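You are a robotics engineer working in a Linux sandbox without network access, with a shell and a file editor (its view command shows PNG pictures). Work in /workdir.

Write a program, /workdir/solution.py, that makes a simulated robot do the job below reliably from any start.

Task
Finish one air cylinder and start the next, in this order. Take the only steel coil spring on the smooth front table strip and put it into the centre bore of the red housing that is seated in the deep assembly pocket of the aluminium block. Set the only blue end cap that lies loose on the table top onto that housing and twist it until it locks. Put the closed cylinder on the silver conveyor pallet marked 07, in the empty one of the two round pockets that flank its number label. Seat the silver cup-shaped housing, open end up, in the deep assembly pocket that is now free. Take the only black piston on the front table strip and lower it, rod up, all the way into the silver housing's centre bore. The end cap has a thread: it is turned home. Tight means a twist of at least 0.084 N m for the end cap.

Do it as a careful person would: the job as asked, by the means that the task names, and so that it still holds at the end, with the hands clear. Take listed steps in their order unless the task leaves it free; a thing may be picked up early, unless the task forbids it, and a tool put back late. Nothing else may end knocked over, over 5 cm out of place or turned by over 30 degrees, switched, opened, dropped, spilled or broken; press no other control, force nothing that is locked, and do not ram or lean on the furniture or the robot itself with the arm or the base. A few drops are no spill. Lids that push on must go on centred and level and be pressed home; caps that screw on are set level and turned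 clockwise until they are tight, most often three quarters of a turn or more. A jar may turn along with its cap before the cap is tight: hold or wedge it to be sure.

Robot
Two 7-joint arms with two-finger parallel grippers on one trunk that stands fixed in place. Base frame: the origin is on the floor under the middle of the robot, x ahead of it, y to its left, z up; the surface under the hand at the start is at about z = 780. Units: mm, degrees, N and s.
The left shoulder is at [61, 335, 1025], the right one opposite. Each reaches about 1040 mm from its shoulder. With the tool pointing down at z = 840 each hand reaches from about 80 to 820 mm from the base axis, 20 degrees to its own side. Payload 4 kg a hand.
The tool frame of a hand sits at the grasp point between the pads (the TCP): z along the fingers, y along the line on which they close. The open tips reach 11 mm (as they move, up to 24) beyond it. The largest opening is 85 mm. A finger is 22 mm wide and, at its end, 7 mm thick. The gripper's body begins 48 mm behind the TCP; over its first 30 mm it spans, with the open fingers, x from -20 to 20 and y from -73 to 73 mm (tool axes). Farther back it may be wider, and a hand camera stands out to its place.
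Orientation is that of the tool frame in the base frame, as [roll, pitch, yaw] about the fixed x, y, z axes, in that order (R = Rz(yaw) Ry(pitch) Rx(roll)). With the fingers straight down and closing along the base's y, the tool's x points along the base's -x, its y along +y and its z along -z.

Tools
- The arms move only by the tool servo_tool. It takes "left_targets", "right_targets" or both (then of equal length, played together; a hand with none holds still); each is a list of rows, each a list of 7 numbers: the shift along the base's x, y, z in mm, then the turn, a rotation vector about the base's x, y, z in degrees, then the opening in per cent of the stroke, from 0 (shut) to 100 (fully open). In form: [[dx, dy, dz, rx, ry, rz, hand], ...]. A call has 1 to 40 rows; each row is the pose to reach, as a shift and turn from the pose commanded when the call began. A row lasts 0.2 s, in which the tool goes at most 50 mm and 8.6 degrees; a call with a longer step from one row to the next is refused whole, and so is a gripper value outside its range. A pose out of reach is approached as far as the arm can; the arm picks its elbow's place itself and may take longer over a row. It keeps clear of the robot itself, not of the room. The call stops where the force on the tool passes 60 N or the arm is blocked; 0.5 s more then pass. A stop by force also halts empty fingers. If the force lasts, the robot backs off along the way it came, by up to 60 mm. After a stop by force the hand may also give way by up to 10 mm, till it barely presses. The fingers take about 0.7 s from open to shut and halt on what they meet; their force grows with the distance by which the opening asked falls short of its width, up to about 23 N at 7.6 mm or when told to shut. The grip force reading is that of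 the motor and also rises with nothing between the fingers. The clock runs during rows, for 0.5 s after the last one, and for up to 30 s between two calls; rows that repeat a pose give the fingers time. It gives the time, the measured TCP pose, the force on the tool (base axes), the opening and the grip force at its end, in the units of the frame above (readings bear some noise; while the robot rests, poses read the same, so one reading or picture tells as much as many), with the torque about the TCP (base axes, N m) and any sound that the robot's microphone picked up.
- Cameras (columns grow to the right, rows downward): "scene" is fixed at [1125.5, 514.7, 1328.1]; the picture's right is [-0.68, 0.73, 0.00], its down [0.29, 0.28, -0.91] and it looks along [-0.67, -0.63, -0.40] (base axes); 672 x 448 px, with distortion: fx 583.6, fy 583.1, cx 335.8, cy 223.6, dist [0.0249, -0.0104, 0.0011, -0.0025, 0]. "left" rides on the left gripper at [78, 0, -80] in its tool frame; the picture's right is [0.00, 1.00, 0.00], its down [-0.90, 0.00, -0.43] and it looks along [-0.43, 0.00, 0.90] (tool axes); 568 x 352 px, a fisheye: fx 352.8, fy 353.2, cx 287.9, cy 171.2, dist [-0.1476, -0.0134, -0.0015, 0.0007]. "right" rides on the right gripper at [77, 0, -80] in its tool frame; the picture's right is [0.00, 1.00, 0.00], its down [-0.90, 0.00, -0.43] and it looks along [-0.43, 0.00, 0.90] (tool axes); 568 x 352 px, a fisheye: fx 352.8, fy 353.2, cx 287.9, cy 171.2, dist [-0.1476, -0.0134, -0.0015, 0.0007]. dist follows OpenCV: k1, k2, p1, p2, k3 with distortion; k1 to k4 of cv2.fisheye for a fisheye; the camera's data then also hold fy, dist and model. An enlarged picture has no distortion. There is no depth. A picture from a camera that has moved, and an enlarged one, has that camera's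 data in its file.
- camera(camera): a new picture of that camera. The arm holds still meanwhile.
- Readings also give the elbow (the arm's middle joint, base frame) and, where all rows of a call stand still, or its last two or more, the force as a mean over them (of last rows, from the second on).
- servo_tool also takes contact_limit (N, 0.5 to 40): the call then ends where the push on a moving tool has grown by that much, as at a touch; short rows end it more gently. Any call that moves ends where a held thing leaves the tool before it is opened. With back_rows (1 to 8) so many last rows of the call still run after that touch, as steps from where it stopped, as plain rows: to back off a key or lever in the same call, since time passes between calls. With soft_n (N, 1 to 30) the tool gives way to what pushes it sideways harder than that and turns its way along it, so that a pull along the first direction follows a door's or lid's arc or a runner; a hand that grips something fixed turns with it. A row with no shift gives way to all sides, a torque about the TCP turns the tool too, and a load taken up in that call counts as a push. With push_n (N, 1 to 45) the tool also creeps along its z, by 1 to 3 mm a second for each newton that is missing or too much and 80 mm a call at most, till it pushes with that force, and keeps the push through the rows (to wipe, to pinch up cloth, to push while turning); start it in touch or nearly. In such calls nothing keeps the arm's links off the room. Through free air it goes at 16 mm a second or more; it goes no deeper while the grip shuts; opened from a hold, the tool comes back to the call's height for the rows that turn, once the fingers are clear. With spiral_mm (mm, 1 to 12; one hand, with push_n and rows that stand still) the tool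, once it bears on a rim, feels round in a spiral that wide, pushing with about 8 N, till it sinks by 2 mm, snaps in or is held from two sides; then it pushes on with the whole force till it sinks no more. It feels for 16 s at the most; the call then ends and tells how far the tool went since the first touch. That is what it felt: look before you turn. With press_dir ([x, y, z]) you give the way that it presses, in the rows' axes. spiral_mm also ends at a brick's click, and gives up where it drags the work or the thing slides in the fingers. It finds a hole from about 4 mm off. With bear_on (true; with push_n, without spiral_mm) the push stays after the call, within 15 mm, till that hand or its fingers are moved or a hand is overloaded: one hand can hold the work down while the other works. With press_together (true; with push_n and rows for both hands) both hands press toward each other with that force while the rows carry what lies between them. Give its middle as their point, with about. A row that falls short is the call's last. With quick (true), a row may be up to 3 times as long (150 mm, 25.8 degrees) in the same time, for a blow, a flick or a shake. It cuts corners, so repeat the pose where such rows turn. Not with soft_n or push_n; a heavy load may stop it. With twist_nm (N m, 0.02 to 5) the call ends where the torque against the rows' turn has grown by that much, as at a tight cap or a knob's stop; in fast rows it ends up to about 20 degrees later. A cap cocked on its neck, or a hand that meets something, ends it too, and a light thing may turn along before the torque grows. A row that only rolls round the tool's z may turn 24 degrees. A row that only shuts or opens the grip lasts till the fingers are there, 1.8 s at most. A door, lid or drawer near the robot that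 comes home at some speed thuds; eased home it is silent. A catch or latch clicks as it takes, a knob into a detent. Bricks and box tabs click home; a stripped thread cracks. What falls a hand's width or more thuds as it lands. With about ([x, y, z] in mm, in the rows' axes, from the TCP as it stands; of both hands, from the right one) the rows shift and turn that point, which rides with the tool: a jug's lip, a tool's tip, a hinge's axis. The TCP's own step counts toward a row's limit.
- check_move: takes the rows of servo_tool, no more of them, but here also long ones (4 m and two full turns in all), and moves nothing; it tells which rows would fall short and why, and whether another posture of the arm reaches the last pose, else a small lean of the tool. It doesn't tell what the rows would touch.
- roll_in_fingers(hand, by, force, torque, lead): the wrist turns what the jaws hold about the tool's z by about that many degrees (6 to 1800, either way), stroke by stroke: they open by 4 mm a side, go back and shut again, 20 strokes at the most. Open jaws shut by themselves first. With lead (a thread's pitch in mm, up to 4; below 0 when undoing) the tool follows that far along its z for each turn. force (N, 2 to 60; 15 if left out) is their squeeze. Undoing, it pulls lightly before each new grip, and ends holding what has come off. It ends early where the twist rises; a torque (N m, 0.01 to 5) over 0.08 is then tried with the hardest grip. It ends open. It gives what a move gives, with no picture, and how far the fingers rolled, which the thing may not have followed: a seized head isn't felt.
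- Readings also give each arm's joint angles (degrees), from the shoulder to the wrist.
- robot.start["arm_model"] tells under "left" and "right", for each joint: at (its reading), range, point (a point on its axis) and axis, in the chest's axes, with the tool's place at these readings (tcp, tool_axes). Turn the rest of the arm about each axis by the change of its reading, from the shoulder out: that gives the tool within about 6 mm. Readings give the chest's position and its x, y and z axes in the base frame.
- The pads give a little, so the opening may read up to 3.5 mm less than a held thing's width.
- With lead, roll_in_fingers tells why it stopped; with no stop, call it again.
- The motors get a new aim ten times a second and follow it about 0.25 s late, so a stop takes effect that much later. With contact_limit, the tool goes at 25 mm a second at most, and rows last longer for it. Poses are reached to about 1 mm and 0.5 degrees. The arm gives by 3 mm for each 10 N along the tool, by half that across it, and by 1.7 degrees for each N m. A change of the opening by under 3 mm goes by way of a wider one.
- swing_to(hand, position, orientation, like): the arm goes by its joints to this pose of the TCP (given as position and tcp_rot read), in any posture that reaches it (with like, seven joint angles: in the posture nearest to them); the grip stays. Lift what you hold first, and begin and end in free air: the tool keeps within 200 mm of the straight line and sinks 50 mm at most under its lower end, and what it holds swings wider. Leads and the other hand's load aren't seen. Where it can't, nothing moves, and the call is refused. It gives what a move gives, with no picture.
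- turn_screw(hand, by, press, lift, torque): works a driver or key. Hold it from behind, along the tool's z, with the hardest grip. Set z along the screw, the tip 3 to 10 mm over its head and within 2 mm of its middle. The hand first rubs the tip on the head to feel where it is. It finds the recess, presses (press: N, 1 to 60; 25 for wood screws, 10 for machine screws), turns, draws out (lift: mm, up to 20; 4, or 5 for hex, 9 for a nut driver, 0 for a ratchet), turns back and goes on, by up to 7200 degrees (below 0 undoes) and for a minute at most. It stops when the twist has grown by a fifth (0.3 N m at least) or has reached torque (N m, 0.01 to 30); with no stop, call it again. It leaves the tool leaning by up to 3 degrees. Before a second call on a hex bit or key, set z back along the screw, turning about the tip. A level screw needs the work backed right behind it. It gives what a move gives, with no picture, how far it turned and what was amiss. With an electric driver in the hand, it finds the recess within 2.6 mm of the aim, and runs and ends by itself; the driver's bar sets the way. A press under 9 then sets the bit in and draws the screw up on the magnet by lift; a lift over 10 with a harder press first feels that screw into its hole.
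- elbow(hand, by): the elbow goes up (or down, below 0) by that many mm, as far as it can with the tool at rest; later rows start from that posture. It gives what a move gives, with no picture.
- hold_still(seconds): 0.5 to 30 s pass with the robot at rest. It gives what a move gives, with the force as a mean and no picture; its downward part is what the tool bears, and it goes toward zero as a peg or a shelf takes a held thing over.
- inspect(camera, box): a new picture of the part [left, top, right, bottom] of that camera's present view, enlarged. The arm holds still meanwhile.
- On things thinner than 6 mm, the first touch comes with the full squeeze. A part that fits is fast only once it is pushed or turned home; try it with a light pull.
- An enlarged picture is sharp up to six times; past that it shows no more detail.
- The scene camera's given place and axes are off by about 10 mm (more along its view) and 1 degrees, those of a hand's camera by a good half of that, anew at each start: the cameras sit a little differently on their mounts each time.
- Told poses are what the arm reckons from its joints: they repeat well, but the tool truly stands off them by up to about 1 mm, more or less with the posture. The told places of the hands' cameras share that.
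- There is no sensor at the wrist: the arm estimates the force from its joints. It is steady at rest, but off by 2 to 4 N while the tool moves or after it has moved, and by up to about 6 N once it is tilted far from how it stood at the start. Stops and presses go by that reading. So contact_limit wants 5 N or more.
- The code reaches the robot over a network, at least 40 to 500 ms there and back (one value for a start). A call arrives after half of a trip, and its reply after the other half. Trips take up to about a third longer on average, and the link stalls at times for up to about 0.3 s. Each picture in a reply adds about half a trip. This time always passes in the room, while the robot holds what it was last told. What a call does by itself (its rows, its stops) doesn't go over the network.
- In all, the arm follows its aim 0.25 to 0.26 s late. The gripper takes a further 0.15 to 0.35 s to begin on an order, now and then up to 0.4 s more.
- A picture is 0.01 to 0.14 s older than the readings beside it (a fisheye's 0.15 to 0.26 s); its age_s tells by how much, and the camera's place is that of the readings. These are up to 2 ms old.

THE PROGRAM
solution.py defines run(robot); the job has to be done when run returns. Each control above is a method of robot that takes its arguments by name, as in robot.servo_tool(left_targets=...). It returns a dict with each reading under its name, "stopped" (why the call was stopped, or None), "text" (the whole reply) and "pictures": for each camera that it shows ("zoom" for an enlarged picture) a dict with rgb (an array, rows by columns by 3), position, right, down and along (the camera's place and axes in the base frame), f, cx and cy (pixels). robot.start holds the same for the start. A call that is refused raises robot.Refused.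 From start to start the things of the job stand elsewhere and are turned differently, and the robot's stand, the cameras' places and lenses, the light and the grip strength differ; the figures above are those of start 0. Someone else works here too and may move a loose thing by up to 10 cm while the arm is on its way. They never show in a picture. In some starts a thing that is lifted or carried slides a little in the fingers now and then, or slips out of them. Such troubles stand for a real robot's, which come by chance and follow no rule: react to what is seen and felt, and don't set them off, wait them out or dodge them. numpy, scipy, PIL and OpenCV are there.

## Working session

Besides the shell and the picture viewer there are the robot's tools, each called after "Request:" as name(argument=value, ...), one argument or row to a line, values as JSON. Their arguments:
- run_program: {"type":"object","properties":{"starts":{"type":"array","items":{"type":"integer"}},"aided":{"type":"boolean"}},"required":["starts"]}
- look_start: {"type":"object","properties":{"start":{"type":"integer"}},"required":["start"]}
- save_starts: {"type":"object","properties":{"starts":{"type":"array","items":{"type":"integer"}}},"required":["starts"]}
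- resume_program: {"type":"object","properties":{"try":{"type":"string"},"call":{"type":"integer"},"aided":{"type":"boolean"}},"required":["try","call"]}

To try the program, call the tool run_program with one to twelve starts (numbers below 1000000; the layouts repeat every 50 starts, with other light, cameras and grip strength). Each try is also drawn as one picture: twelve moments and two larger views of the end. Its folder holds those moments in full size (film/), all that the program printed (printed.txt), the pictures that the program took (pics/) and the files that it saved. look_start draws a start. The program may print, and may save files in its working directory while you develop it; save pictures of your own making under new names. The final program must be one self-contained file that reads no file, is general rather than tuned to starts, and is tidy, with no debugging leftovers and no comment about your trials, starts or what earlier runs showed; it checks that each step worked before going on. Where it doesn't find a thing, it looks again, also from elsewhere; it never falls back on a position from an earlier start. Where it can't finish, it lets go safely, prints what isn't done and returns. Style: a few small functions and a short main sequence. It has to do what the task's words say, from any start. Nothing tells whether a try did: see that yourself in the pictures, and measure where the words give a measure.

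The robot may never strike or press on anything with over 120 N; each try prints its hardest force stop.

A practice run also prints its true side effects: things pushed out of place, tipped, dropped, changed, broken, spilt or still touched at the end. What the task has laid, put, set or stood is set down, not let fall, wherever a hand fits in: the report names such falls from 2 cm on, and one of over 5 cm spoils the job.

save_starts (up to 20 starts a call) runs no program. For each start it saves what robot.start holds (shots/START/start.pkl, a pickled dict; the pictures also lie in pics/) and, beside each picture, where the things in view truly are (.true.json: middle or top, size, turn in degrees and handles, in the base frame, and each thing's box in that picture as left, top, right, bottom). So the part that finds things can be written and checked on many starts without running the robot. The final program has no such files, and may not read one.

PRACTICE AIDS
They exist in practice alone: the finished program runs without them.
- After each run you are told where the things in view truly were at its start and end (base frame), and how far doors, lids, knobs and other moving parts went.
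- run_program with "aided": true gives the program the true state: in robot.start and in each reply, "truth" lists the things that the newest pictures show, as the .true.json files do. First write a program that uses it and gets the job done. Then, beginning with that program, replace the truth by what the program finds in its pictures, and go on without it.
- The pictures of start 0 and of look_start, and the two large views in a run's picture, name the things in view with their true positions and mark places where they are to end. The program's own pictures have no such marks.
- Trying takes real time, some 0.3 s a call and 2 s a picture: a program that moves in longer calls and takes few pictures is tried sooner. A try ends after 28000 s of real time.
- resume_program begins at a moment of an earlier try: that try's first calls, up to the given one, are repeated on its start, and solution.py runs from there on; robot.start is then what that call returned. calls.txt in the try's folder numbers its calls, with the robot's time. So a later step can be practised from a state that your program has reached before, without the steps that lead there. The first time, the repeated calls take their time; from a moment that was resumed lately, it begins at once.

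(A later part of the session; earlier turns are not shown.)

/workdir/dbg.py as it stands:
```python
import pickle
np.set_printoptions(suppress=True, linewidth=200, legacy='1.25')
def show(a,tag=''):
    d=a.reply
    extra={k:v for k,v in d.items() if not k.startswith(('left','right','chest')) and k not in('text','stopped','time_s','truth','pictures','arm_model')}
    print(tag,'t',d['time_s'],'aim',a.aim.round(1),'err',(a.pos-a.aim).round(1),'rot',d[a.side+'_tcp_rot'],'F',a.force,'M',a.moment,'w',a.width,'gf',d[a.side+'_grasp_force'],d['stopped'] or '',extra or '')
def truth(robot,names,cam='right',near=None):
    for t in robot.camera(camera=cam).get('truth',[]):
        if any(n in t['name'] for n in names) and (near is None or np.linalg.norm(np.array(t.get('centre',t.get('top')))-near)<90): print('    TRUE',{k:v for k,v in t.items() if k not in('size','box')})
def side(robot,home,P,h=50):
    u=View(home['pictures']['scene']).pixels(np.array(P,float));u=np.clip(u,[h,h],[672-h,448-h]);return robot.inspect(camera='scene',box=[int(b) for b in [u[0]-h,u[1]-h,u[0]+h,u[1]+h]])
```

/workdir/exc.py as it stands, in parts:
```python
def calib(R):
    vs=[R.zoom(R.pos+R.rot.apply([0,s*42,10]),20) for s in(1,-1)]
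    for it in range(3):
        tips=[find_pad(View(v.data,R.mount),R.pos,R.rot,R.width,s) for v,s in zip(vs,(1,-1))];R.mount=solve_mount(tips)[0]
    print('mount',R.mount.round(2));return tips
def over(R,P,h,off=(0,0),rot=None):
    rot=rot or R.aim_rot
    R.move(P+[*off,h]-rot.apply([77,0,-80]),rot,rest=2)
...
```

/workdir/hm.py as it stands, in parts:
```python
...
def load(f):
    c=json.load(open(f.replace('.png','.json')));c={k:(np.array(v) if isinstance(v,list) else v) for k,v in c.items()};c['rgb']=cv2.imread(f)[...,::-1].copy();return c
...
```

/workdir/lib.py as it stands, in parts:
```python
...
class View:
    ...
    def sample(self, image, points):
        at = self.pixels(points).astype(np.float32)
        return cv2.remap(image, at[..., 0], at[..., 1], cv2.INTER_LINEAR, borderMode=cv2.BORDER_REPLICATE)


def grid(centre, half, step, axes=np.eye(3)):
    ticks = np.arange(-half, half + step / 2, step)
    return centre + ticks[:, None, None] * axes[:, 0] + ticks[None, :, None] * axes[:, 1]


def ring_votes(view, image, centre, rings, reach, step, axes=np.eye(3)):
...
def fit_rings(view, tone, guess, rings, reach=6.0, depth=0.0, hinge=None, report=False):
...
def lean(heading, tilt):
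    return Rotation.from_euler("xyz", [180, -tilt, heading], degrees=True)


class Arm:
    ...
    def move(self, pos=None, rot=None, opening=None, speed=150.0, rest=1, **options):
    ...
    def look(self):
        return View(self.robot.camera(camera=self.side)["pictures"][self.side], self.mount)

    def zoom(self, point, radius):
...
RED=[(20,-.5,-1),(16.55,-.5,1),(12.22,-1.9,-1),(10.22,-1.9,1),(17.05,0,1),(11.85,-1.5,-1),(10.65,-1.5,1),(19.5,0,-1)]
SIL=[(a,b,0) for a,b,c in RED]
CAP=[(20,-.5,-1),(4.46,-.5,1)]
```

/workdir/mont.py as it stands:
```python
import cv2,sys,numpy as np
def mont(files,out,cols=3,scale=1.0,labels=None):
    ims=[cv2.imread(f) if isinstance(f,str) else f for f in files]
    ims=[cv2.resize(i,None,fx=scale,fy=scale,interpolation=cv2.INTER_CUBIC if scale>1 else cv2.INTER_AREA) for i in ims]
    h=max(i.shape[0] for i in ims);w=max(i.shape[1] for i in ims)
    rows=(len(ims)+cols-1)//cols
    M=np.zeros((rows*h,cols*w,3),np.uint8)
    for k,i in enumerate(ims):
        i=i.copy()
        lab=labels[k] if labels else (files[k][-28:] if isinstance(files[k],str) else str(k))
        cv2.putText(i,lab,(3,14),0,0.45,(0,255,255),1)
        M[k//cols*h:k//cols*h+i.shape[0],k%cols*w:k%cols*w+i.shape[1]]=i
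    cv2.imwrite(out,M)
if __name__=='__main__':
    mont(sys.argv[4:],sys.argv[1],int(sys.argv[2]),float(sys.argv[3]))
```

View /workdir/v/a.png

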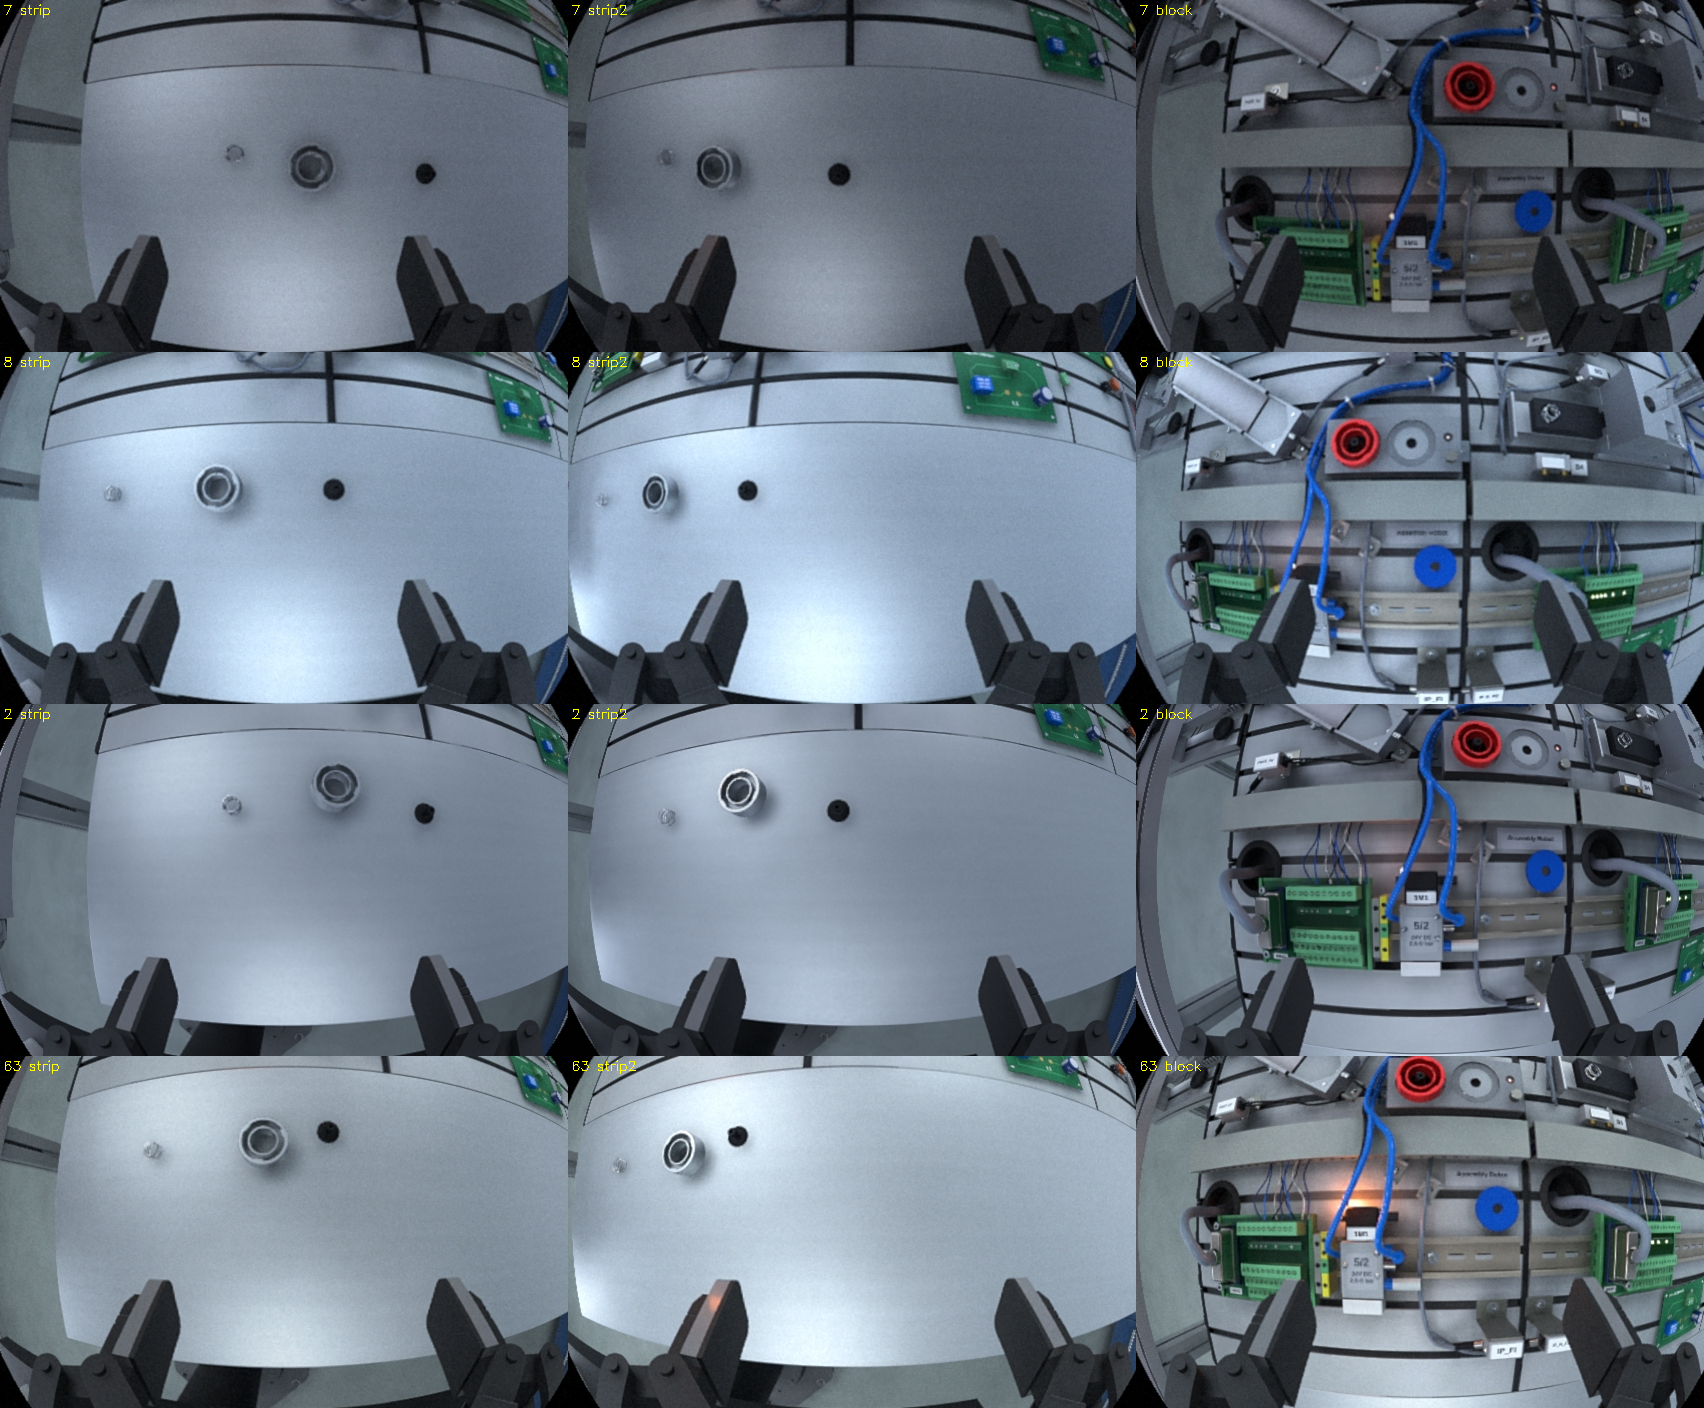

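View /workdir/start0/pics/000_scene.png

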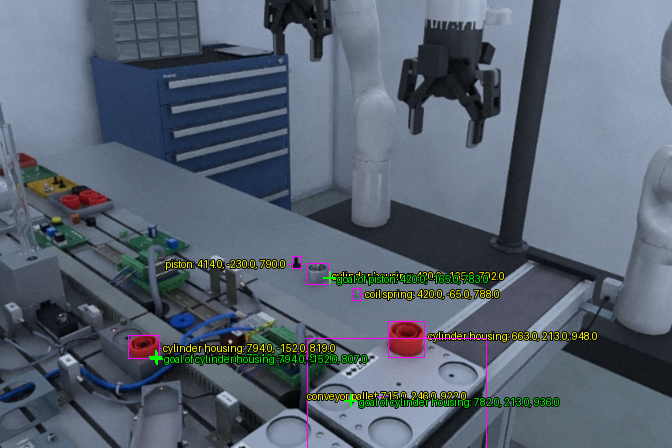

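```bash
cd /workdir && cat > ex8.py <<'E'
def run(robot):
    R=Arm(robot,'right');L=Arm(robot,'left');R.home=L.home=home=robot.start
    T={t['name']:np.array(t.get('centre',t.get('top'))) for t in robot.start['truth']}
    B=T['deep assembly pocket'];D={'T':T}
    J=lambda:print(L.pos,L.reply['left_tcp_rot'],L.reply['left_joint angles'],L.reply['left_elbow'])
    J()
    L.move([420,250,1150],lean(-90,0));J();L.move([500,300,1120],lean(-30,25));J();calib(L)
    over(L,np.array([680,230,940.]),260,rot=lean(-20,35));D['pallet']=L.look().data;J()
    D['label']=L.zoom(B+[-72,352,133],40).data;D['label2']=L.zoom(B+[112,352,133],40).data
    P=B+[-12,365,133];over(L,P,170,(-50,25),rot=lean(-30,42));D['pocket']=L.zoom(P,30).data;J()
    D['m']=(R.mount,L.mount)
    pickle.dump(D,open('d.pkl','wb'))
E
cat lib.py dbg.py exc.py ex8.py > solution.py; python3 - <<'E'
import pickle
for s in range(20):
    d=pickle.load(open(f'/workdir/shots/{s}/start.pkl','rb'))
    print(s,d['left_position'],d['left_tcp_rot'],d['left_joint angles'][6],d['right_position'],d['right_joint angles'][6],d['chest position'])
E
```

```text
0 [447.7, 104.9, 1130.1] [-180.0, 0.0, 180.0] 143.1 [387.2, -247.9, 1195.5] 152.8 [-0.0, -0.0, 1024.7]
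1 [369.3, 72.6, 1185.9] [180.0, 0.0, -179.9] 139.3 [309.4, -214.0, 1233.6] 146.8 [-0.1, 0.0, 1024.8]
2 [375.7, 21.8, 1228.4] [180.0, 0.0, -180.0] 136.0 [346.1, -303.5, 1180.3] 148.7 [0.0, -0.1, 1024.8]
3 [362.9, 99.2, 1183.4] [180.0, 0.0, 180.0] 140.6 [382.6, -254.7, 1183.8] 154.2 [0.0, 0.0, 1024.7]
4 [368.5, 74.5, 1209.5] [-180.0, 0.0, 180.0] 140.0 [324.3, -191.1, 1196.6] 152.5 [0.1, 0.0, 1024.7]
5 [370.0, 69.5, 1130.1] [-179.9, 0.1, -180.0] 139.1 [419.3, -188.9, 1156.0] 150.6 [0.1, -0.1, 1024.9]
6 [360.0, 109.6, 1161.4] [-180.0, 0.0, 179.9] 143.6 [314.0, -206.4, 1221.4] 147.0 [-0.1, 0.1, 1024.9]
7 [368.2, 73.2, 1160.7] [-180.0, 0.0, 179.9] 140.2 [293.6, -234.8, 1245.5] 147.3 [-0.1, 0.1, 1024.9]
8 [437.0, 142.6, 1129.9] [180.0, 0.0, 179.9] 144.1 [340.3, -160.0, 1182.9] 149.0 [0.0, 0.1, 1024.8]
9 [364.8, 90.0, 1185.9] [179.9, 0.1, 179.9] 141.8 [406.5, -215.3, 1130.4] 147.6 [0.0, 0.0, 1024.7]
10 [362.8, 101.7, 1170.7] [-179.9, 0.1, -180.0] 142.3 [390.6, -242.6, 1190.2] 148.8 [0.0, -0.0, 1024.7]
11 [371.2, 58.1, 1151.2] [180.0, 0.0, 180.0] 138.8 [388.7, -246.0, 1152.3] 154.2 [0.2, 0.2, 1024.9]
12 [364.2, 95.1, 1181.6] [180.0, 0.1, 179.9] 141.5 [301.5, -225.1, 1244.6] 146.5 [-0.1, -0.0, 1024.7]
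13 [371.6, 60.6, 1130.3] [-179.9, 0.1, 180.0] 139.4 [335.0, -171.3, 1219.5] 150.2 [-0.1, -0.0, 1024.9]
14 [448.7, 99.8, 1130.1] [180.0, 0.0, 180.0] 143.7 [368.1, -275.7, 1178.8] 155.8 [-0.1, 0.0, 1024.9]
15 [351.4, 134.9, 1198.4] [180.0, 0.0, -180.0] 146.3 [402.4, -222.9, 1152.6] 147.8 [0.1, -0.2, 1024.9]
16 [372.4, 55.8, 1182.5] [180.0, 0.0, 180.0] 137.3 [316.2, -203.9, 1231.3] 147.4 [-0.1, -0.0, 1024.8]
17 [449.7, 96.8, 1130.7] [180.0, 0.1, -179.9] 143.8 [378.4, -260.5, 1175.0] 144.2 [-0.1, -0.0, 1024.7]
18 [447.7, 105.2, 1130.2] [180.0, 0.0, 180.0] 143.1 [395.8, -233.6, 1183.4] 152.7 [-0.2, 0.1, 1024.7]
19 [362.4, 101.9, 1207.1] [-180.0, 0.0, 180.0] 142.5 [366.3, -277.5, 1191.9] 162.1 [0.0, -0.2, 1024.9]
```

Request:
run_program(
  starts=[7,8,2],
  aided=true,
)

```text
start 7: the program ran to its end; ended at 12 s after 10 calls; force stops 0; side effects: none; picture: runs/011_start7/film.png
truly, at the start (base frame, mm): coil spring middle [420.0, -120.0, 788.0], turned -90.0 degrees; housing in block top [794.0, -202.0, 810.0], turned -90.0 degrees; cylinder housing middle [794.0, -202.0, 819.0], turned -40.0 degrees; rear right pocket of pallet seven top [782.0, 163.0, 936.0], turned -90.0 degrees; cylinder housing middle [409.0, -183.0, 792.0], turned -49.0 degrees; deep assembly pocket top [794.0, -202.0, 807.0], turned -90.0 degrees; piston middle [403.0, -291.0, 790.0], turned -66.0 degrees; housing silver top [409.0, -183.0, 783.0], turned -160.0 degrees; cylinder housing middle [663.0, 163.0, 948.0], turned -35.0 degrees; conveyor pallet middle [715.0, 196.0, 922.0], turned -90.0 degrees
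truly, at the end (base frame, mm): coil spring middle [420.0, -120.0, 788.0], turned -90.0 degrees; housing in block top [794.0, -202.0, 810.0], turned -90.0 degrees; cylinder housing middle [794.0, -202.0, 819.0], turned -40.0 degrees; rear right pocket of pallet seven top [782.0, 163.0, 936.0], turned -90.0 degrees; cylinder housing middle [409.0, -183.0, 792.0], turned -49.0 degrees; deep assembly pocket top [794.0, -202.0, 807.0], turned -90.0 degrees; piston middle [403.0, -291.0, 790.0], turned -66.0 degrees; housing silver top [409.0, -183.0, 783.0], turned -160.0 degrees; conveyor pallet middle [715.0, 196.0, 922.0], turned -90.0 degrees; cylinder housing middle [663.0, 163.0, 948.0], turned -35.0 degrees; conveyor pallet middle [899.0, 196.0, 922.0], turned -90.0 degrees; conveyor clamp knob middle [866.0, 88.0, 792.0], turned to 0.0 degrees (shut 0.0, open 360.0); plate clamp knob middle [903.0, 36.0, 793.0], turned to 0.0 degrees (shut 0.0, open 360.0); duct cover middle [747.0, -124.0, 809.0], turned -90.0 degrees; piston middle [794.0, -202.0, 820.0], turned -90.0 degrees
truly, parts that move: conveyor clamp knob turns from 0 (shut) to 360 (open) degrees: 0 at the start, 0 to 0 on the way, 0 at the end; plate clamp knob turns from 0 (shut) to 360 (open) degrees: 0 at the start, 0 to 0 on the way, 0 at the end
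[ 368.2   73.2 1160.7] [-180.0, 0.0, 179.9] [38.5, 12.2, -1.5, 71.6, 0.3, 96.2, 140.2] [133.1, 279.0, 1436.1]
[ 420.4  249.8 1149.8] [179.8, -0.1, -90.2] [24.9, 7.5, 15.3, 79.5, -2.2, 93.4, 80.3] [113.9, 310.9, 1442.1]
[ 500.1  299.7 1120. ] [179.8, -24.9, -29.9] [15.9, 2.1, 23.5, 96.2, -17.8, 62.9, 43.0] [78.9, 331.0, 1444.9]
mount [ 4.26  2.93 -7.67 -0.   -0.25 -0.99]
[ 663.7  235.5 1090.3] [179.9, -34.9, -19.8] [21.4, 19.1, 24.2, 86.6, -26.8, 44.9, 33.1] [193.1, 283.9, 1420.8]
[728.6 190.2 998.9] [-180.0, -41.9, -29.8] [9.1, 31.1, 7.7, 88.7, -46.8, 29.3, 61.3] [276.2, 301.1, 1385.2]

start 8: the program ran to its end; ended at 12 s after 10 calls; force stops 0; side effects: none; picture: runs/011_start8/film.png
truly, at the start (base frame, mm): coil spring middle [436.0, 13.0, 788.0], turned -162.0 degrees; housing in block top [794.0, -102.0, 810.0], turned -90.0 degrees; cylinder housing middle [794.0, -102.0, 819.0], turned -40.0 degrees; rear right pocket of pallet seven top [782.0, 263.0, 936.0], turned -90.0 degrees; cylinder housing middle [437.0, -100.0, 792.0], turned -90.0 degrees; deep assembly pocket top [794.0, -102.0, 807.0], turned -90.0 degrees; piston middle [437.0, -200.0, 790.0], turned -90.0 degrees; housing silver top [437.0, -100.0, 783.0], turned 159.0 degrees; cylinder housing middle [663.0, 263.0, 948.0], turned -35.0 degrees; conveyor pallet middle [715.0, 296.0, 922.0], turned -90.0 degrees
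truly, at the end (base frame, mm): coil spring middle [436.0, 13.0, 788.0], turned -162.0 degrees; housing in block top [794.0, -102.0, 810.0], turned -90.0 degrees; cylinder housing middle [794.0, -102.0, 819.0], turned -40.0 degrees; rear right pocket of pallet seven top [782.0, 263.0, 936.0], turned -90.0 degrees; cylinder housing middle [437.0, -100.0, 792.0], turned -90.0 degrees; deep assembly pocket top [794.0, -102.0, 807.0], turned -90.0 degrees; piston middle [437.0, -200.0, 790.0], turned -90.0 degrees; housing silver top [437.0, -100.0, 783.0], turned 159.0 degrees; conveyor pallet middle [715.0, 296.0, 922.0], turned -90.0 degrees; cylinder housing middle [663.0, 263.0, 948.0], turned -35.0 degrees; conveyor pallet middle [899.0, 296.0, 922.0], turned -90.0 degrees; conveyor clamp knob middle [866.0, 188.0, 792.0], turned to 0.0 degrees (shut 0.0, open 360.0); plate clamp knob middle [903.0, 136.0, 793.0], turned to 0.0 degrees (shut 0.0, open 360.0); duct cover middle [747.0, -24.0, 809.0], turned -90.0 degrees; piston middle [794.0, -102.0, 820.0], turned -90.0 degrees
truly, parts that move: conveyor clamp knob turns from 0 (shut) to 360 (open) degrees: 0 at the start, 0 to 0 on the way, 0 at the end; plate clamp knob turns from 0 (shut) to 360 (open) degrees: 0 at the start, 0 to 0 on the way, 0 at the end
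[ 437.   142.6 1129.9] [180.0, 0.0, 179.9] [1.8, 18.0, -36.0, 73.0, 10.5, 92.2, 144.1] [187.1, 333.1, 1425.9]
[ 420.5  250.  1149.8] [-179.8, 0.0, -90.2] [-3.2, 8.3, -18.8, 78.9, 2.8, 93.0, 75.0] [118.0, 339.2, 1440.9]
[ 500.   299.7 1120.1] [-179.9, -24.9, -29.9] [-13.7, 2.6, -7.9, 95.5, -15.7, 62.1, 40.8] [76.9, 340.1, 1445.1]
mount [-1.96 -4.1  -3.21  0.    0.09  0.27]
[ 663.4  235.5 1090.1] [-180.0, -34.9, -19.9] [-1.4, 19.0, -8.0, 85.8, -8.4, 41.7, 19.1] [196.0, 338.8, 1423.2]
[728.8 290.1 999.1] [-179.8, -41.9, -30.1] [-22.4, 33.9, -24.1, 87.3, -21.9, 27.7, 52.6] [272.9, 424.1, 1375.1]

start 2: the program ran to its end; ended at 15 s after 10 calls; force stops 0; side effects: none; picture: runs/011_start2/film.png
truly, at the start (base frame, mm): coil spring middle [474.0, -110.0, 788.0], turned 167.0 degrees; housing in block top [844.0, -202.0, 810.0], turned -90.0 degrees; cylinder housing middle [844.0, -202.0, 819.0], turned -40.0 degrees; rear right pocket of pallet seven top [832.0, 163.0, 936.0], turned -90.0 degrees; cylinder housing middle [488.0, -197.0, 792.0], turned -131.0 degrees; deep assembly pocket top [844.0, -202.0, 807.0], turned -90.0 degrees; piston middle [470.0, -282.0, 790.0], turned -90.0 degrees; housing silver top [488.0, -197.0, 783.0], turned 118.0 degrees
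truly, at the end (base frame, mm): coil spring middle [474.0, -110.0, 788.0], turned 167.0 degrees; housing in block top [844.0, -202.0, 810.0], turned -90.0 degrees; cylinder housing middle [844.0, -202.0, 819.0], turned -40.0 degrees; rear right pocket of pallet seven top [832.0, 163.0, 936.0], turned -90.0 degrees; cylinder housing middle [488.0, -197.0, 792.0], turned -131.0 degrees; deep assembly pocket top [844.0, -202.0, 807.0], turned -90.0 degrees; piston middle [470.0, -282.0, 790.0], turned -90.0 degrees; housing silver top [488.0, -197.0, 783.0], turned 118.0 degrees; conveyor pallet middle [765.0, 196.0, 922.0], turned -90.0 degrees; cylinder housing middle [713.0, 163.0, 948.0], turned -35.0 degrees; conveyor pallet middle [949.0, 196.0, 922.0], turned -90.0 degrees; conveyor clamp knob middle [916.0, 88.0, 792.0], turned to 0.0 degrees (shut 0.0, open 360.0); plate clamp knob middle [953.0, 36.0, 793.0], turned to 0.0 degrees (shut 0.0, open 360.0); duct cover middle [797.0, -124.0, 809.0], turned -90.0 degrees
truly, parts that move: conveyor clamp knob turns from 0 (shut) to 360 (open) degrees: 0 at the start, 0 to 0 on the way, 0 at the end; plate clamp knob turns from 0 (shut) to 360 (open) degrees: 0 at the start, 0 to 0 on the way, 0 at the end
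[ 375.7   21.8 1228.4] [180.0, 0.0, -180.0] [44.3, 21.0, 0.2, 46.6, -0.1, 112.5, 136.0] [171.9, 229.1, 1417.9]
[ 420.   249.7 1149.9] [179.8, 0.0, -90.3] [27.4, 7.5, 18.0, 79.7, -2.3, 93.4, 80.6] [113.0, 309.1, 1442.0]
[ 500.2  300.1 1120.2] [179.9, -25.1, -30.0] [18.4, 1.9, 26.1, 96.5, -18.0, 62.6, 43.2] [77.9, 330.9, 1444.9]
mount [ 1.99  2.71 -3.34 -0.   -0.2  -0.8 ]
[ 663.7  236.  1089.9] [-179.9, -34.7, -20.3] [23.7, 19.5, 27.6, 86.5, -28.7, 45.7, 34.9] [194.0, 278.0, 1420.0]
[778.8 190.4 999.1] [-179.8, -41.9, -30.1] [10.4, 37.3, 11.6, 77.7, -45.9, 34.6, 58.0] [312.8, 289.0, 1358.9]
```

```bash
cd /workdir && cat > t5.py <<'E'
import pickle,cv2
from mont import mont
ims=[];lab=[]
for s in (7,8,2):
    D=pickle.load(open(f'runs/011_start{s}/d.pkl','rb'))
    for k in('pallet','label','label2','pocket'):
        i=D[k]['rgb'][...,::-1].copy()
        if k!='pallet': i=cv2.resize(i,(352,352),interpolation=cv2.INTER_AREA)
        ims.append(i);lab.append(f'{s} {k}')
import numpy as np
cv2.imwrite('v/a.png',np.vstack([np.hstack(ims[i*4:i*4+4]) for i in range(3)]))
E
python3 t5.py
```

```text
(no output)
```

View /workdir/v/a.png

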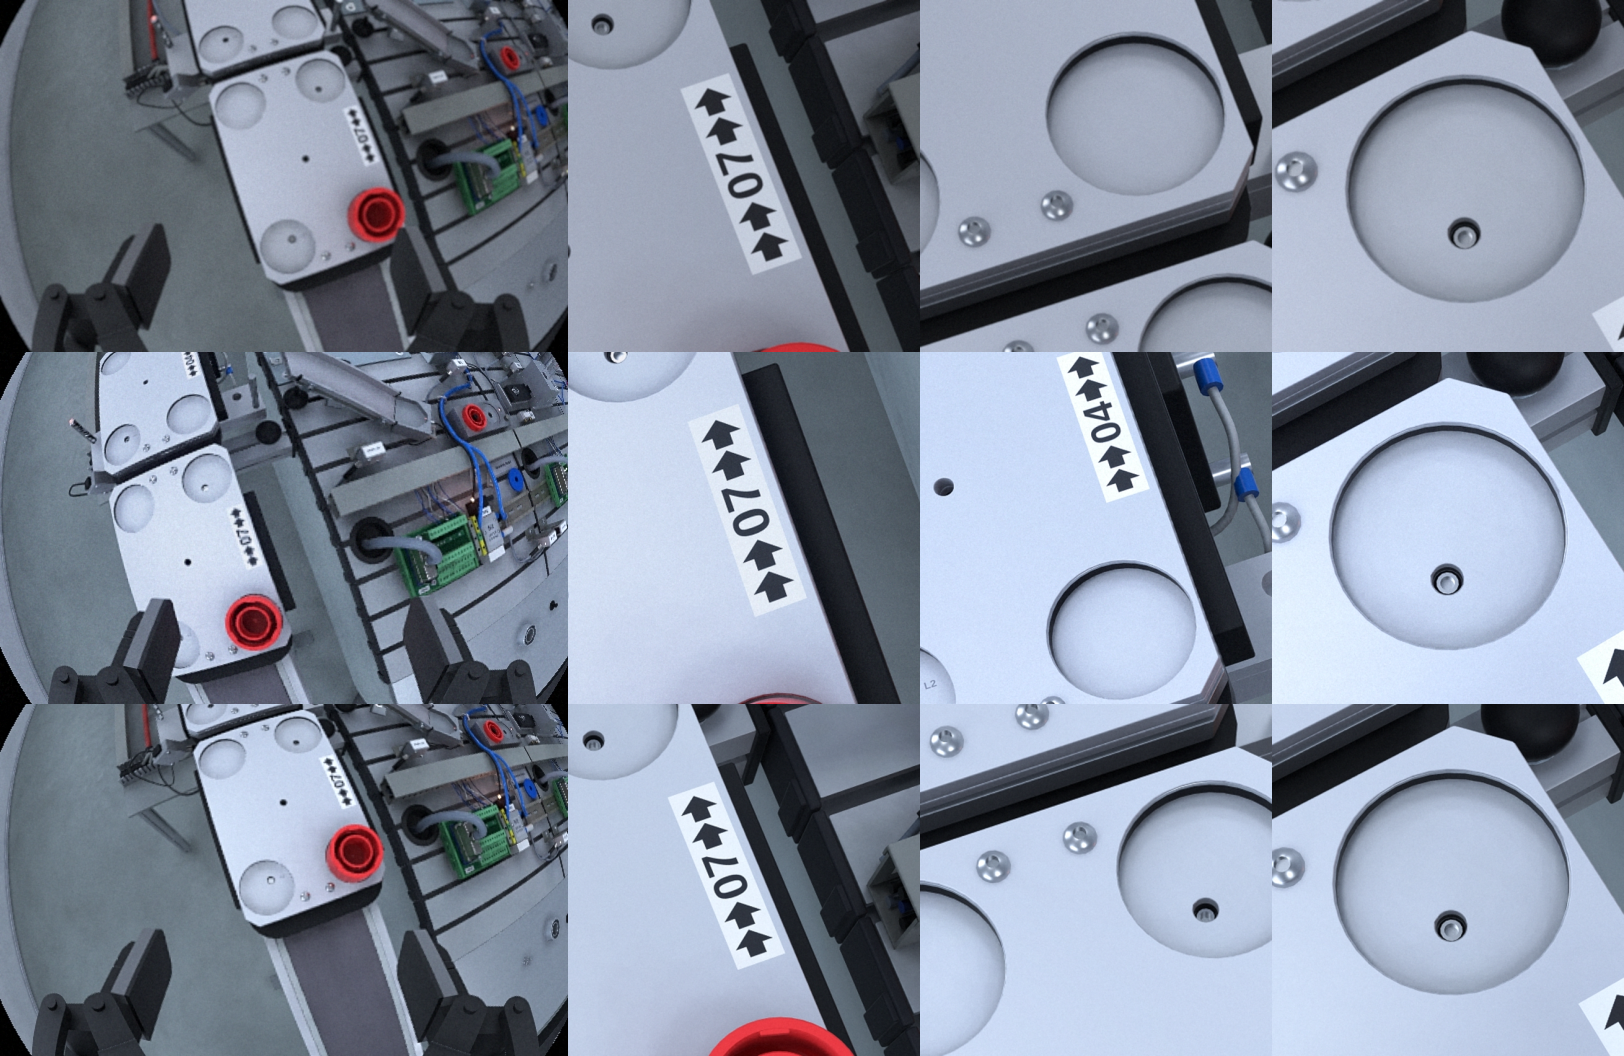

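```bash
cd /workdir && cat > t6.py <<'E'
import pickle,cv2,time
from lib import *
from scipy.ndimage import maximum_filter
np.set_printoptions(suppress=True, linewidth=200, legacy='1.25')
SPR=[(7.5,-1,0),(6.6,-1,0),(7.5,-8,0),(6.6,-8,0),(6.6,-16,0)]
PIS=[(9.5,-18,1)]
def peaks(v,p,n=4):
    k=np.argwhere(v==maximum_filter(v,15));k=sorted(k,key=lambda i:-v[tuple(i)])[:n];return [(v[tuple(i)],p[tuple(i)]) for i in k]
for s in (7,8,2,63):
    D=pickle.load(open(f'runs/010_start{s}/d.pkl','rb'));T=D['T'];B=T['deep assembly pocket']
    for k,nm,tone,r,z,t in [(k,*a) for k in('strip','strip2') for a in[('spr','grey',SPR,797,T['coil spring']),('sil','grey',SIL,805,T['housing silver']),('pis','grey',PIS,801,T['piston'])]]+[('block','cap','blue',CAP,788,B+[-107,-68,0]),('block','red','red',RED,832,B),('block','red','red',RED[:1],820,B),('block','spr','grey',SPR,797,B),('block','pis','grey',PIS,801,B),('block','sil','grey',SIL,805,B)]:
        v=View(D[k],D['m'][0]);t0=time.time();V,P=ring_votes(v,v.tone(tone),np.array([*v.eye[:2],z]),r,210,1.0)
        print(s,k,nm,[(round(float(a),2),int(np.linalg.norm((p-t)[:2]))) for a,p in peaks(V,P)],round(time.time()-t0,2))
ims=[]
for s in (7,8,2):
    D=pickle.load(open(f'runs/011_start{s}/d.pkl','rb'));B=D['T']['deep assembly pocket'];v=View(D['label'],D['m'][1])
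    g=grid(B+[-72,352,133],36,.05);i=v.sample(v.tone('grey'),g).T[::-1][480:960];ims.append(i)
cv2.imwrite('v/a.png',np.vstack(ims))
E
python3 t6.py
```

```text
7 strip spr [(0.53, 164), (0.43, 5), (0.34, 59), (0.32, 169)] 0.36
7 strip sil [(0.59, 2), (0.44, 97), (0.29, 63), (0.26, 188)] 0.59
7 strip pis [(0.89, 3), (0.73, 110), (0.63, 174), (0.61, 262)] 0.05
7 strip2 spr [(0.63, 169), (0.44, 52), (0.32, 302), (0.29, 100)] 0.22
7 strip2 sil [(0.65, 3), (0.36, 106), (0.24, 317), (0.23, 152)] 0.51
7 strip2 pis [(0.92, 2), (0.8, 120), (0.59, 176), (0.56, 132)] 0.05
7 block cap [(0.93, 4), (0.42, 125), (0.4, 154), (0.4, 118)] 0.15
7 block red [(0.68, 4), (0.11, 160), (0.11, 28), (0.11, 158)] 0.6
7 block red [(0.77, 4), (0.44, 28), (0.38, 217), (0.37, 109)] 0.08
7 block spr [(0.38, 52), (0.35, 9), (0.33, 96), (0.32, 102)] 0.22
7 block pis [(0.58, 12), (0.55, 257), (0.55, 196), (0.53, 129)] 0.07
7 block sil [(0.6, 7), (0.36, 50), (0.28, 149), (0.28, 106)] 0.52
8 strip spr [(0.69, 210), (0.55, 105), (0.44, 8), (0.34, 296)] 0.26
8 strip sil [(0.69, 0), (0.43, 96), (0.28, 101), (0.28, 174)] 0.55
8 strip pis [(0.93, 1), (0.85, 105), (0.63, 210), (0.62, 180)] 0.06
8 strip2 spr [(0.68, 216), (0.43, 451), (0.43, 534), (0.41, 134)] 0.24
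8 strip2 sil [(0.63, 0), (0.42, 134), (0.41, 107), (0.38, 30)] 0.58
8 strip2 pis [(0.95, 0), (0.69, 84), (0.62, 150), (0.61, 159)] 0.05
8 block cap [(0.94, 0), (0.46, 116), (0.45, 116), (0.44, 155)] 0.15
8 block red [(0.66, 1), (0.12, 28), (0.11, 29), (0.11, 29)] 0.56
8 block red [(0.9, 3), (0.36, 28), (0.34, 232), (0.34, 25)] 0.08
8 block spr [(0.49, 45), (0.4, 116), (0.39, 134), (0.39, 112)] 0.19
8 block pis [(0.6, 14), (0.57, 188), (0.54, 243), (0.53, 193)] 0.06
8 block sil [(0.62, 7), (0.39, 47), (0.38, 44), (0.32, 111)] 0.53
2 strip spr [(0.6, 169), (0.48, 87), (0.41, 7), (0.33, 224)] 0.23
2 strip sil [(0.64, 2), (0.56, 81), (0.35, 239), (0.26, 240)] 0.53
2 strip pis [(0.92, 2), (0.8, 171), (0.64, 85), (0.62, 144)] 0.06
2 strip2 spr [(0.68, 173), (0.37, 10), (0.36, 83), (0.33, 342)] 0.22
2 strip2 sil [(0.76, 3), (0.46, 90), (0.38, 31), (0.36, 75)] 0.54
2 strip2 pis [(0.96, 3), (0.92, 92), (0.7, 164), (0.68, 65)] 0.05
2 block cap [(0.95, 2), (0.5, 117), (0.46, 126), (0.42, 150)] 0.15
2 block red [(0.66, 3), (0.13, 206), (0.13, 167), (0.13, 31)] 0.59
2 block red [(0.88, 2), (0.48, 28), (0.42, 69), (0.38, 140)] 0.08
2 block spr [(0.41, 169), (0.38, 56), (0.38, 173), (0.37, 137)] 0.24
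2 block pis [(0.59, 252), (0.56, 129), (0.54, 17), (0.5, 123)] 0.05
2 block sil [(0.64, 8), (0.44, 53), (0.3, 115), (0.28, 115)] 0.51
63 strip spr [(0.67, 152), (0.44, 94), (0.43, 2), (0.41, 109)] 0.3
63 strip sil [(0.69, 1), (0.46, 50), (0.27, 20), (0.25, 95)] 0.52
63 strip pis [(0.95, 2), (0.8, 57), (0.73, 157), (0.6, 200)] 0.06
63 strip2 spr [(0.61, 155), (0.41, 92), (0.39, 117), (0.38, 188)] 0.23
63 strip2 sil [(0.74, 2), (0.43, 59), (0.41, 27), (0.25, 326)] 0.54
63 strip2 pis [(0.94, 2), (0.9, 69), (0.69, 40), (0.64, 138)] 0.06
63 block cap [(0.95, 1), (0.46, 158), (0.46, 122), (0.45, 140)] 0.16
63 block red [(0.66, 1), (0.15, 29), (0.13, 205), (0.12, 92)] 0.58
63 block red [(0.69, 5), (0.48, 117), (0.48, 104), (0.46, 41)] 0.1
63 block spr [(0.41, 115), (0.4, 50), (0.39, 130), (0.37, 202)] 0.24
63 block pis [(0.61, 129), (0.6, 123), (0.57, 21), (0.57, 201)] 0.06
63 block sil [(0.66, 11), (0.44, 52), (0.33, 112), (0.31, 126)] 0.52[ WARN:0@15.123] global loadsave.cpp:1063 imwrite_ Unsupported depth image for selected encoder is fallbacked to CV_8U.
```

View /workdir/v/a.png

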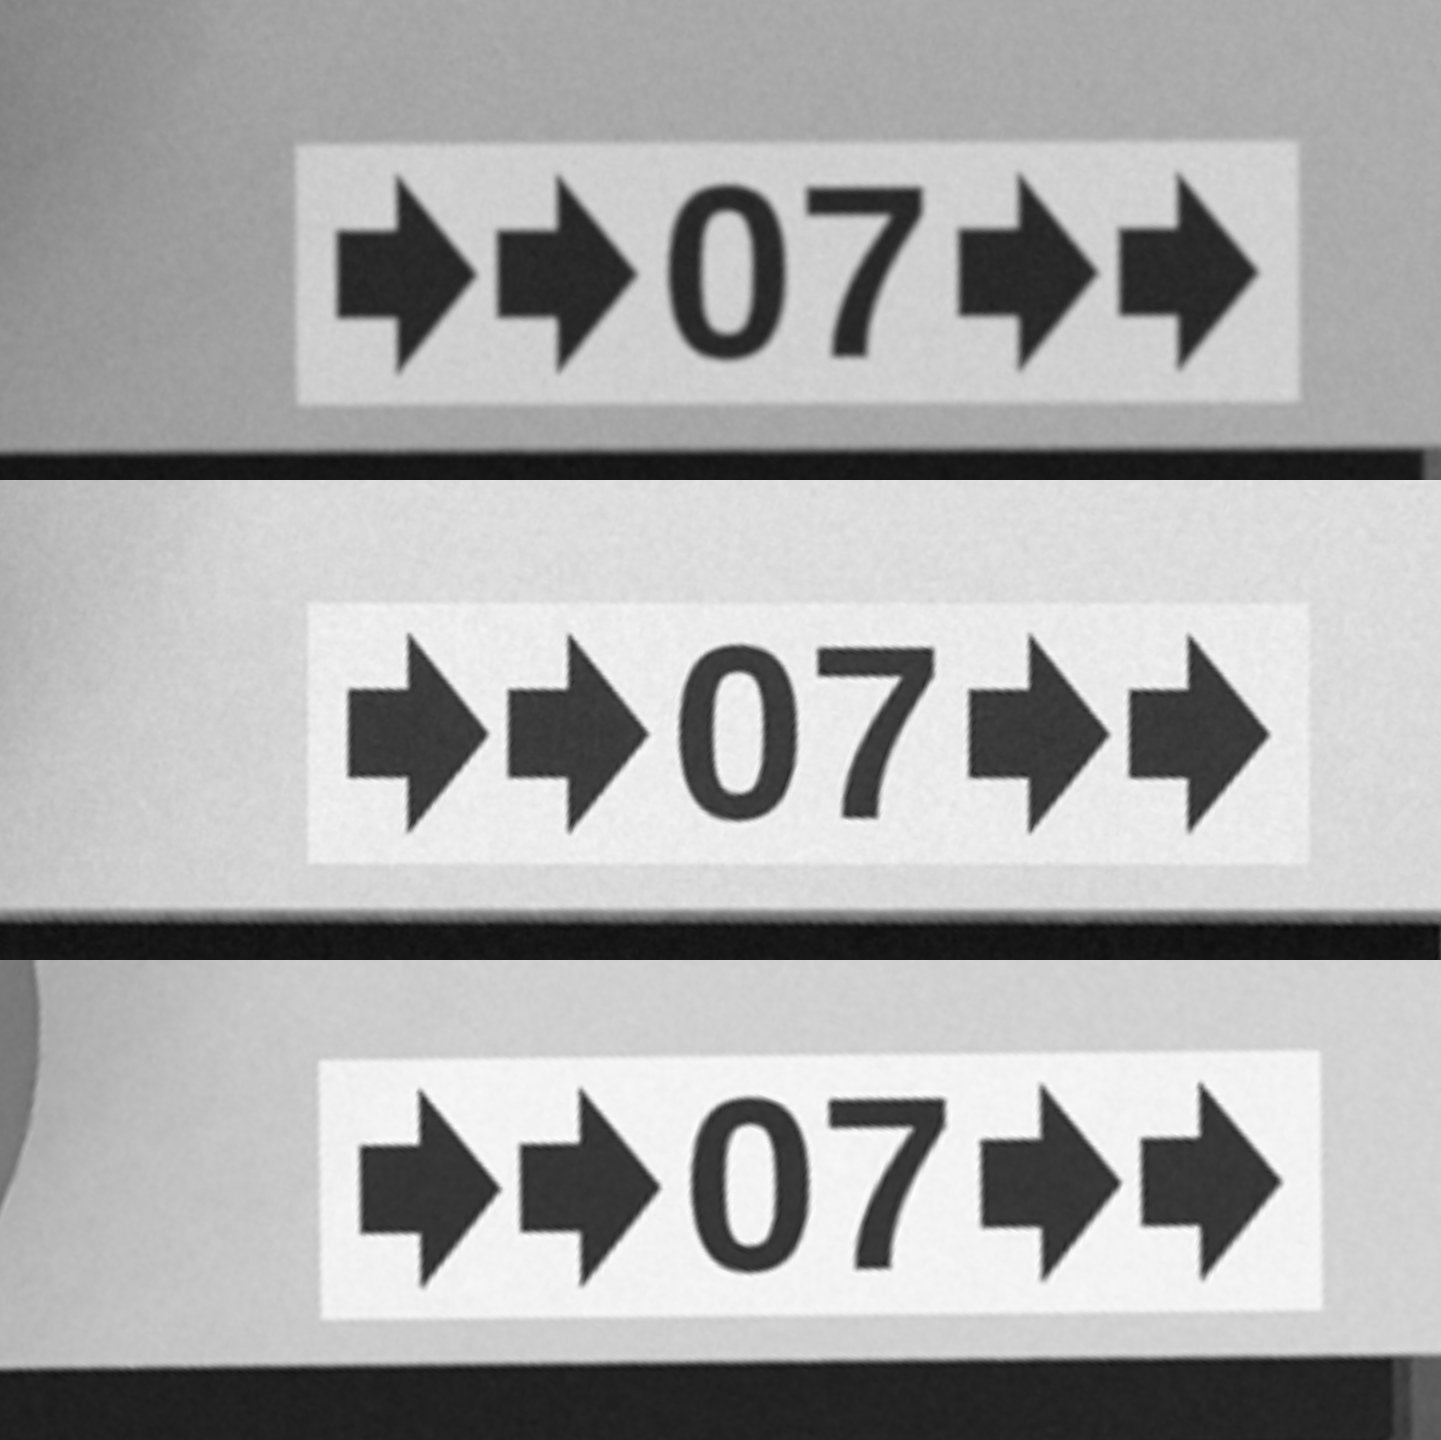

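```bash
cd /workdir && cat > t7.py <<'E'
import pickle,cv2,time
from lib import *
from scipy.ndimage import maximum_filter
np.set_printoptions(suppress=True, linewidth=200, legacy='1.25')
def peaks(v,p,n=4):
    k=np.argwhere(v==maximum_filter(v,15));k=sorted(k,key=lambda i:-v[tuple(i)])[:n];return [(v[tuple(i)],p[tuple(i)]) for i in k]
bl=lambda i,s:cv2.GaussianBlur(i,(0,0),s)
ims=[]
for s in (7,8,2,63):
    D=pickle.load(open(f'runs/010_start{s}/d.pkl','rb'));T=D['T'];B=T['deep assembly pocket']
    for k in('strip','strip2','block'):
        v=View(D[k],D['m'][0]);g=v.tone('grey');tex=20*bl(np.minimum(abs(bl(g,.7)-bl(g,1.5)),3),2.5);t=T['coil spring'];ims.append(tex*4)
        V,P=ring_votes(v,tex,np.array([*v.eye[:2],797]),[(10,-8,-1)],210,1.0)
        print(s,k,[(round(float(a),2),int(np.linalg.norm((p-t)[:2]))) for a,p in peaks(V,P)])
def label_picture(step):
    picture=np.full((130,500),255,np.uint8)
    for tail in (20,100,330,410):
        cv2.fillPoly(picture,[np.array([(0,-22),(30,-22),(30,-50),(70,0),(30,50),(30,22),(0,22)])+(tail,65)],0)
    cv2.ellipse(picture,(214,65),(22,37),0,0,360,0,15)
    cv2.polylines(picture,[np.array([(260,29),(306,29),(284,68),(275,102)])],False,0,15)
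    return cv2.resize(picture[::-1].T.astype(np.float32),None,fx=.1/step,fy=.1/step,interpolation=cv2.INTER_AREA)
def match(view,centre,half,step,turns,rises=(0,)):
    best=(-1,)
    for turn in turns:
      for r in rises:
        axes=Rotation.from_euler('z',turn,degrees=True).as_matrix();c=view.eye+(centre-view.eye)*(1+r/(centre-view.eye)[2]);g=grid(c,half,step,axes);T=label_picture(step)
        top=view.sample(view.tone('grey'),g);sc=cv2.matchTemplate(top,T,cv2.TM_CCOEFF_NORMED);i,j=np.unravel_index(sc.argmax(),sc.shape)
        if sc.max()>best[0]:
            P=top[i:i+T.shape[0],j:j+T.shape[1]];n=len(T)//2;w=int(7/step)
            best=(sc.max(),turn,g[i+T.shape[0]//2,j+T.shape[1]//2],[np.corrcoef(P[a:a+w].ravel(),T[a:a+w].ravel())[0,1].round(2) for a in(n-w,n)])
    return best
for s in (7,8,2):
    D=pickle.load(open(f'runs/011_start{s}/d.pkl','rb'));B=D['T']['deep assembly pocket'];v=View(D['pallet'],D['m'][1]);t0=time.time()
    b=match(v,np.array([720,230,940.]),200,1.,range(0,360,10),(-40,0,40));print(b,b[2]-B,time.time()-t0)
    for k,c in(('label',B+[-72,352,133]),('label2',B+[112,352,133])):
        b=match(View(D[k],D['m'][1]),c,50,.25,range(-6,7,2),range(-40,41,10));print(k,b,b[2]-B,time.time()-t0)
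    v=View(D['pocket'],D['m'][1]);P=B+[-12,365,133]
    for r in ([(21,0,1)],[(21,-.5,1)],[(21,-.5,1),(21.5,0,0)]): print(fit_rings(v,'grey',P,r,depth=6))
    if s==7:
        f=fit_rings(v,'grey',P,[(21,-.5,1)]);cv2.imwrite('v/a.png',v.sample(v.tone('grey'),grid(f.centre,25,.05))[::-1,::-1].astype('u1'))
E
python3 t7.py
```

```text
7 strip [(0.71, 3), (0.57, 192), (0.52, 133), (0.52, 129)]
7 strip2 [(0.62, 4), (0.59, 169), (0.55, 386), (0.54, 182)]
7 block [(0.47, 221), (0.44, 245), (0.42, 424), (0.42, 300)]
8 strip [(0.64, 2), (0.61, 211), (0.53, 374), (0.51, 208)]
8 strip2 [(0.57, 216), (0.55, 266), (0.53, 415), (0.52, 454)]
8 block [(0.42, 229), (0.42, 302), (0.4, 498), (0.4, 318)]
2 strip [(0.85, 3), (0.6, 300), (0.6, 168), (0.59, 100)]
2 strip2 [(0.79, 6), (0.73, 173), (0.65, 395), (0.6, 258)]
2 block [(0.41, 243), (0.41, 241), (0.4, 298), (0.4, 431)]
63 strip [(0.73, 1), (0.59, 151), (0.53, 239), (0.52, 224)]
63 strip2 [(0.55, 154), (0.51, 232), (0.49, 147), (0.47, 477)]
63 block [(0.43, 253), (0.43, 300), (0.42, 397), (0.39, 155)]
(0.8769028, 0, array([727., 149., 940.]), [0.84, 0.87]) [-67. 351. 133.] 2.016998529434204
label (0.97183716, 0, array([726. , 148.5, 940. ]), [0.95, 0.95]) [-68.  350.5 133. ] 3.2320611476898193
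label2 (0.22647205, 2, array([848.86355036, 141.09806014, 980.        ]), [-0.07, -0.2]) [ 54.86355036 343.09806014 173.        ] 4.273127317428589
Fit(centre=array([781.35396325, 162.25543621, 938.72018783]), pitch=0.0, quality=0.9046179567800975)
Fit(centre=array([781.35553617, 162.264325  , 939.24544824]), pitch=0.0, quality=0.9048293567009894)
Fit(centre=array([781.70116486, 162.08856929, 938.53577012]), pitch=0.0, quality=0.8328553880554552)
(0.8964319, 0, array([728., 250., 940.]), [0.86, 0.9]) [-66. 352. 133.] 1.3514690399169922
label (0.98357826, 0, array([726.5, 249.5, 940. ]), [0.95, 0.95]) [-67.5 351.5 133. ] 2.178685188293457
label2 (0.8798721, 0, array([911.25, 249.25, 940.  ]), [0.94, 0.21]) [117.25 351.25 133.  ] 2.9902377128601074
Fit(centre=array([782.0845934 , 262.49584045, 937.70897567]), pitch=0.0, quality=0.9095852110760414)
Fit(centre=array([782.08147809, 262.48533516, 938.18647961]), pitch=0.0, quality=0.9104400747811258)
Fit(centre=array([782.46006477, 262.28878273, 937.28231145]), pitch=0.0, quality=0.8447130427568073)
(0.9005297, 0, array([778., 151., 940.]), [0.85, 0.88]) [-66. 353. 133.] 1.5102386474609375
label (0.9514147, 0, array([777., 151., 940.]), [0.92, 0.93]) [-67. 353. 133.] 2.3906257152557373
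label2 (0.26690465, -6, array([1010.46274968,  100.49264319,  900.        ]), [0.28, 0.02]) [166.46274968 302.49264319  93.        ] 3.177581310272217
Fit(centre=array([831.8160568 , 163.34643863, 937.17321308]), pitch=0.0, quality=0.9076347255247685)
Fit(centre=array([831.81954371, 163.33295482, 937.6623235 ]), pitch=0.0, quality=0.9066208948862209)
Fit(centre=array([832.19419898, 163.16148916, 936.89097684]), pitch=0.0, quality=0.8473059584633903)
```

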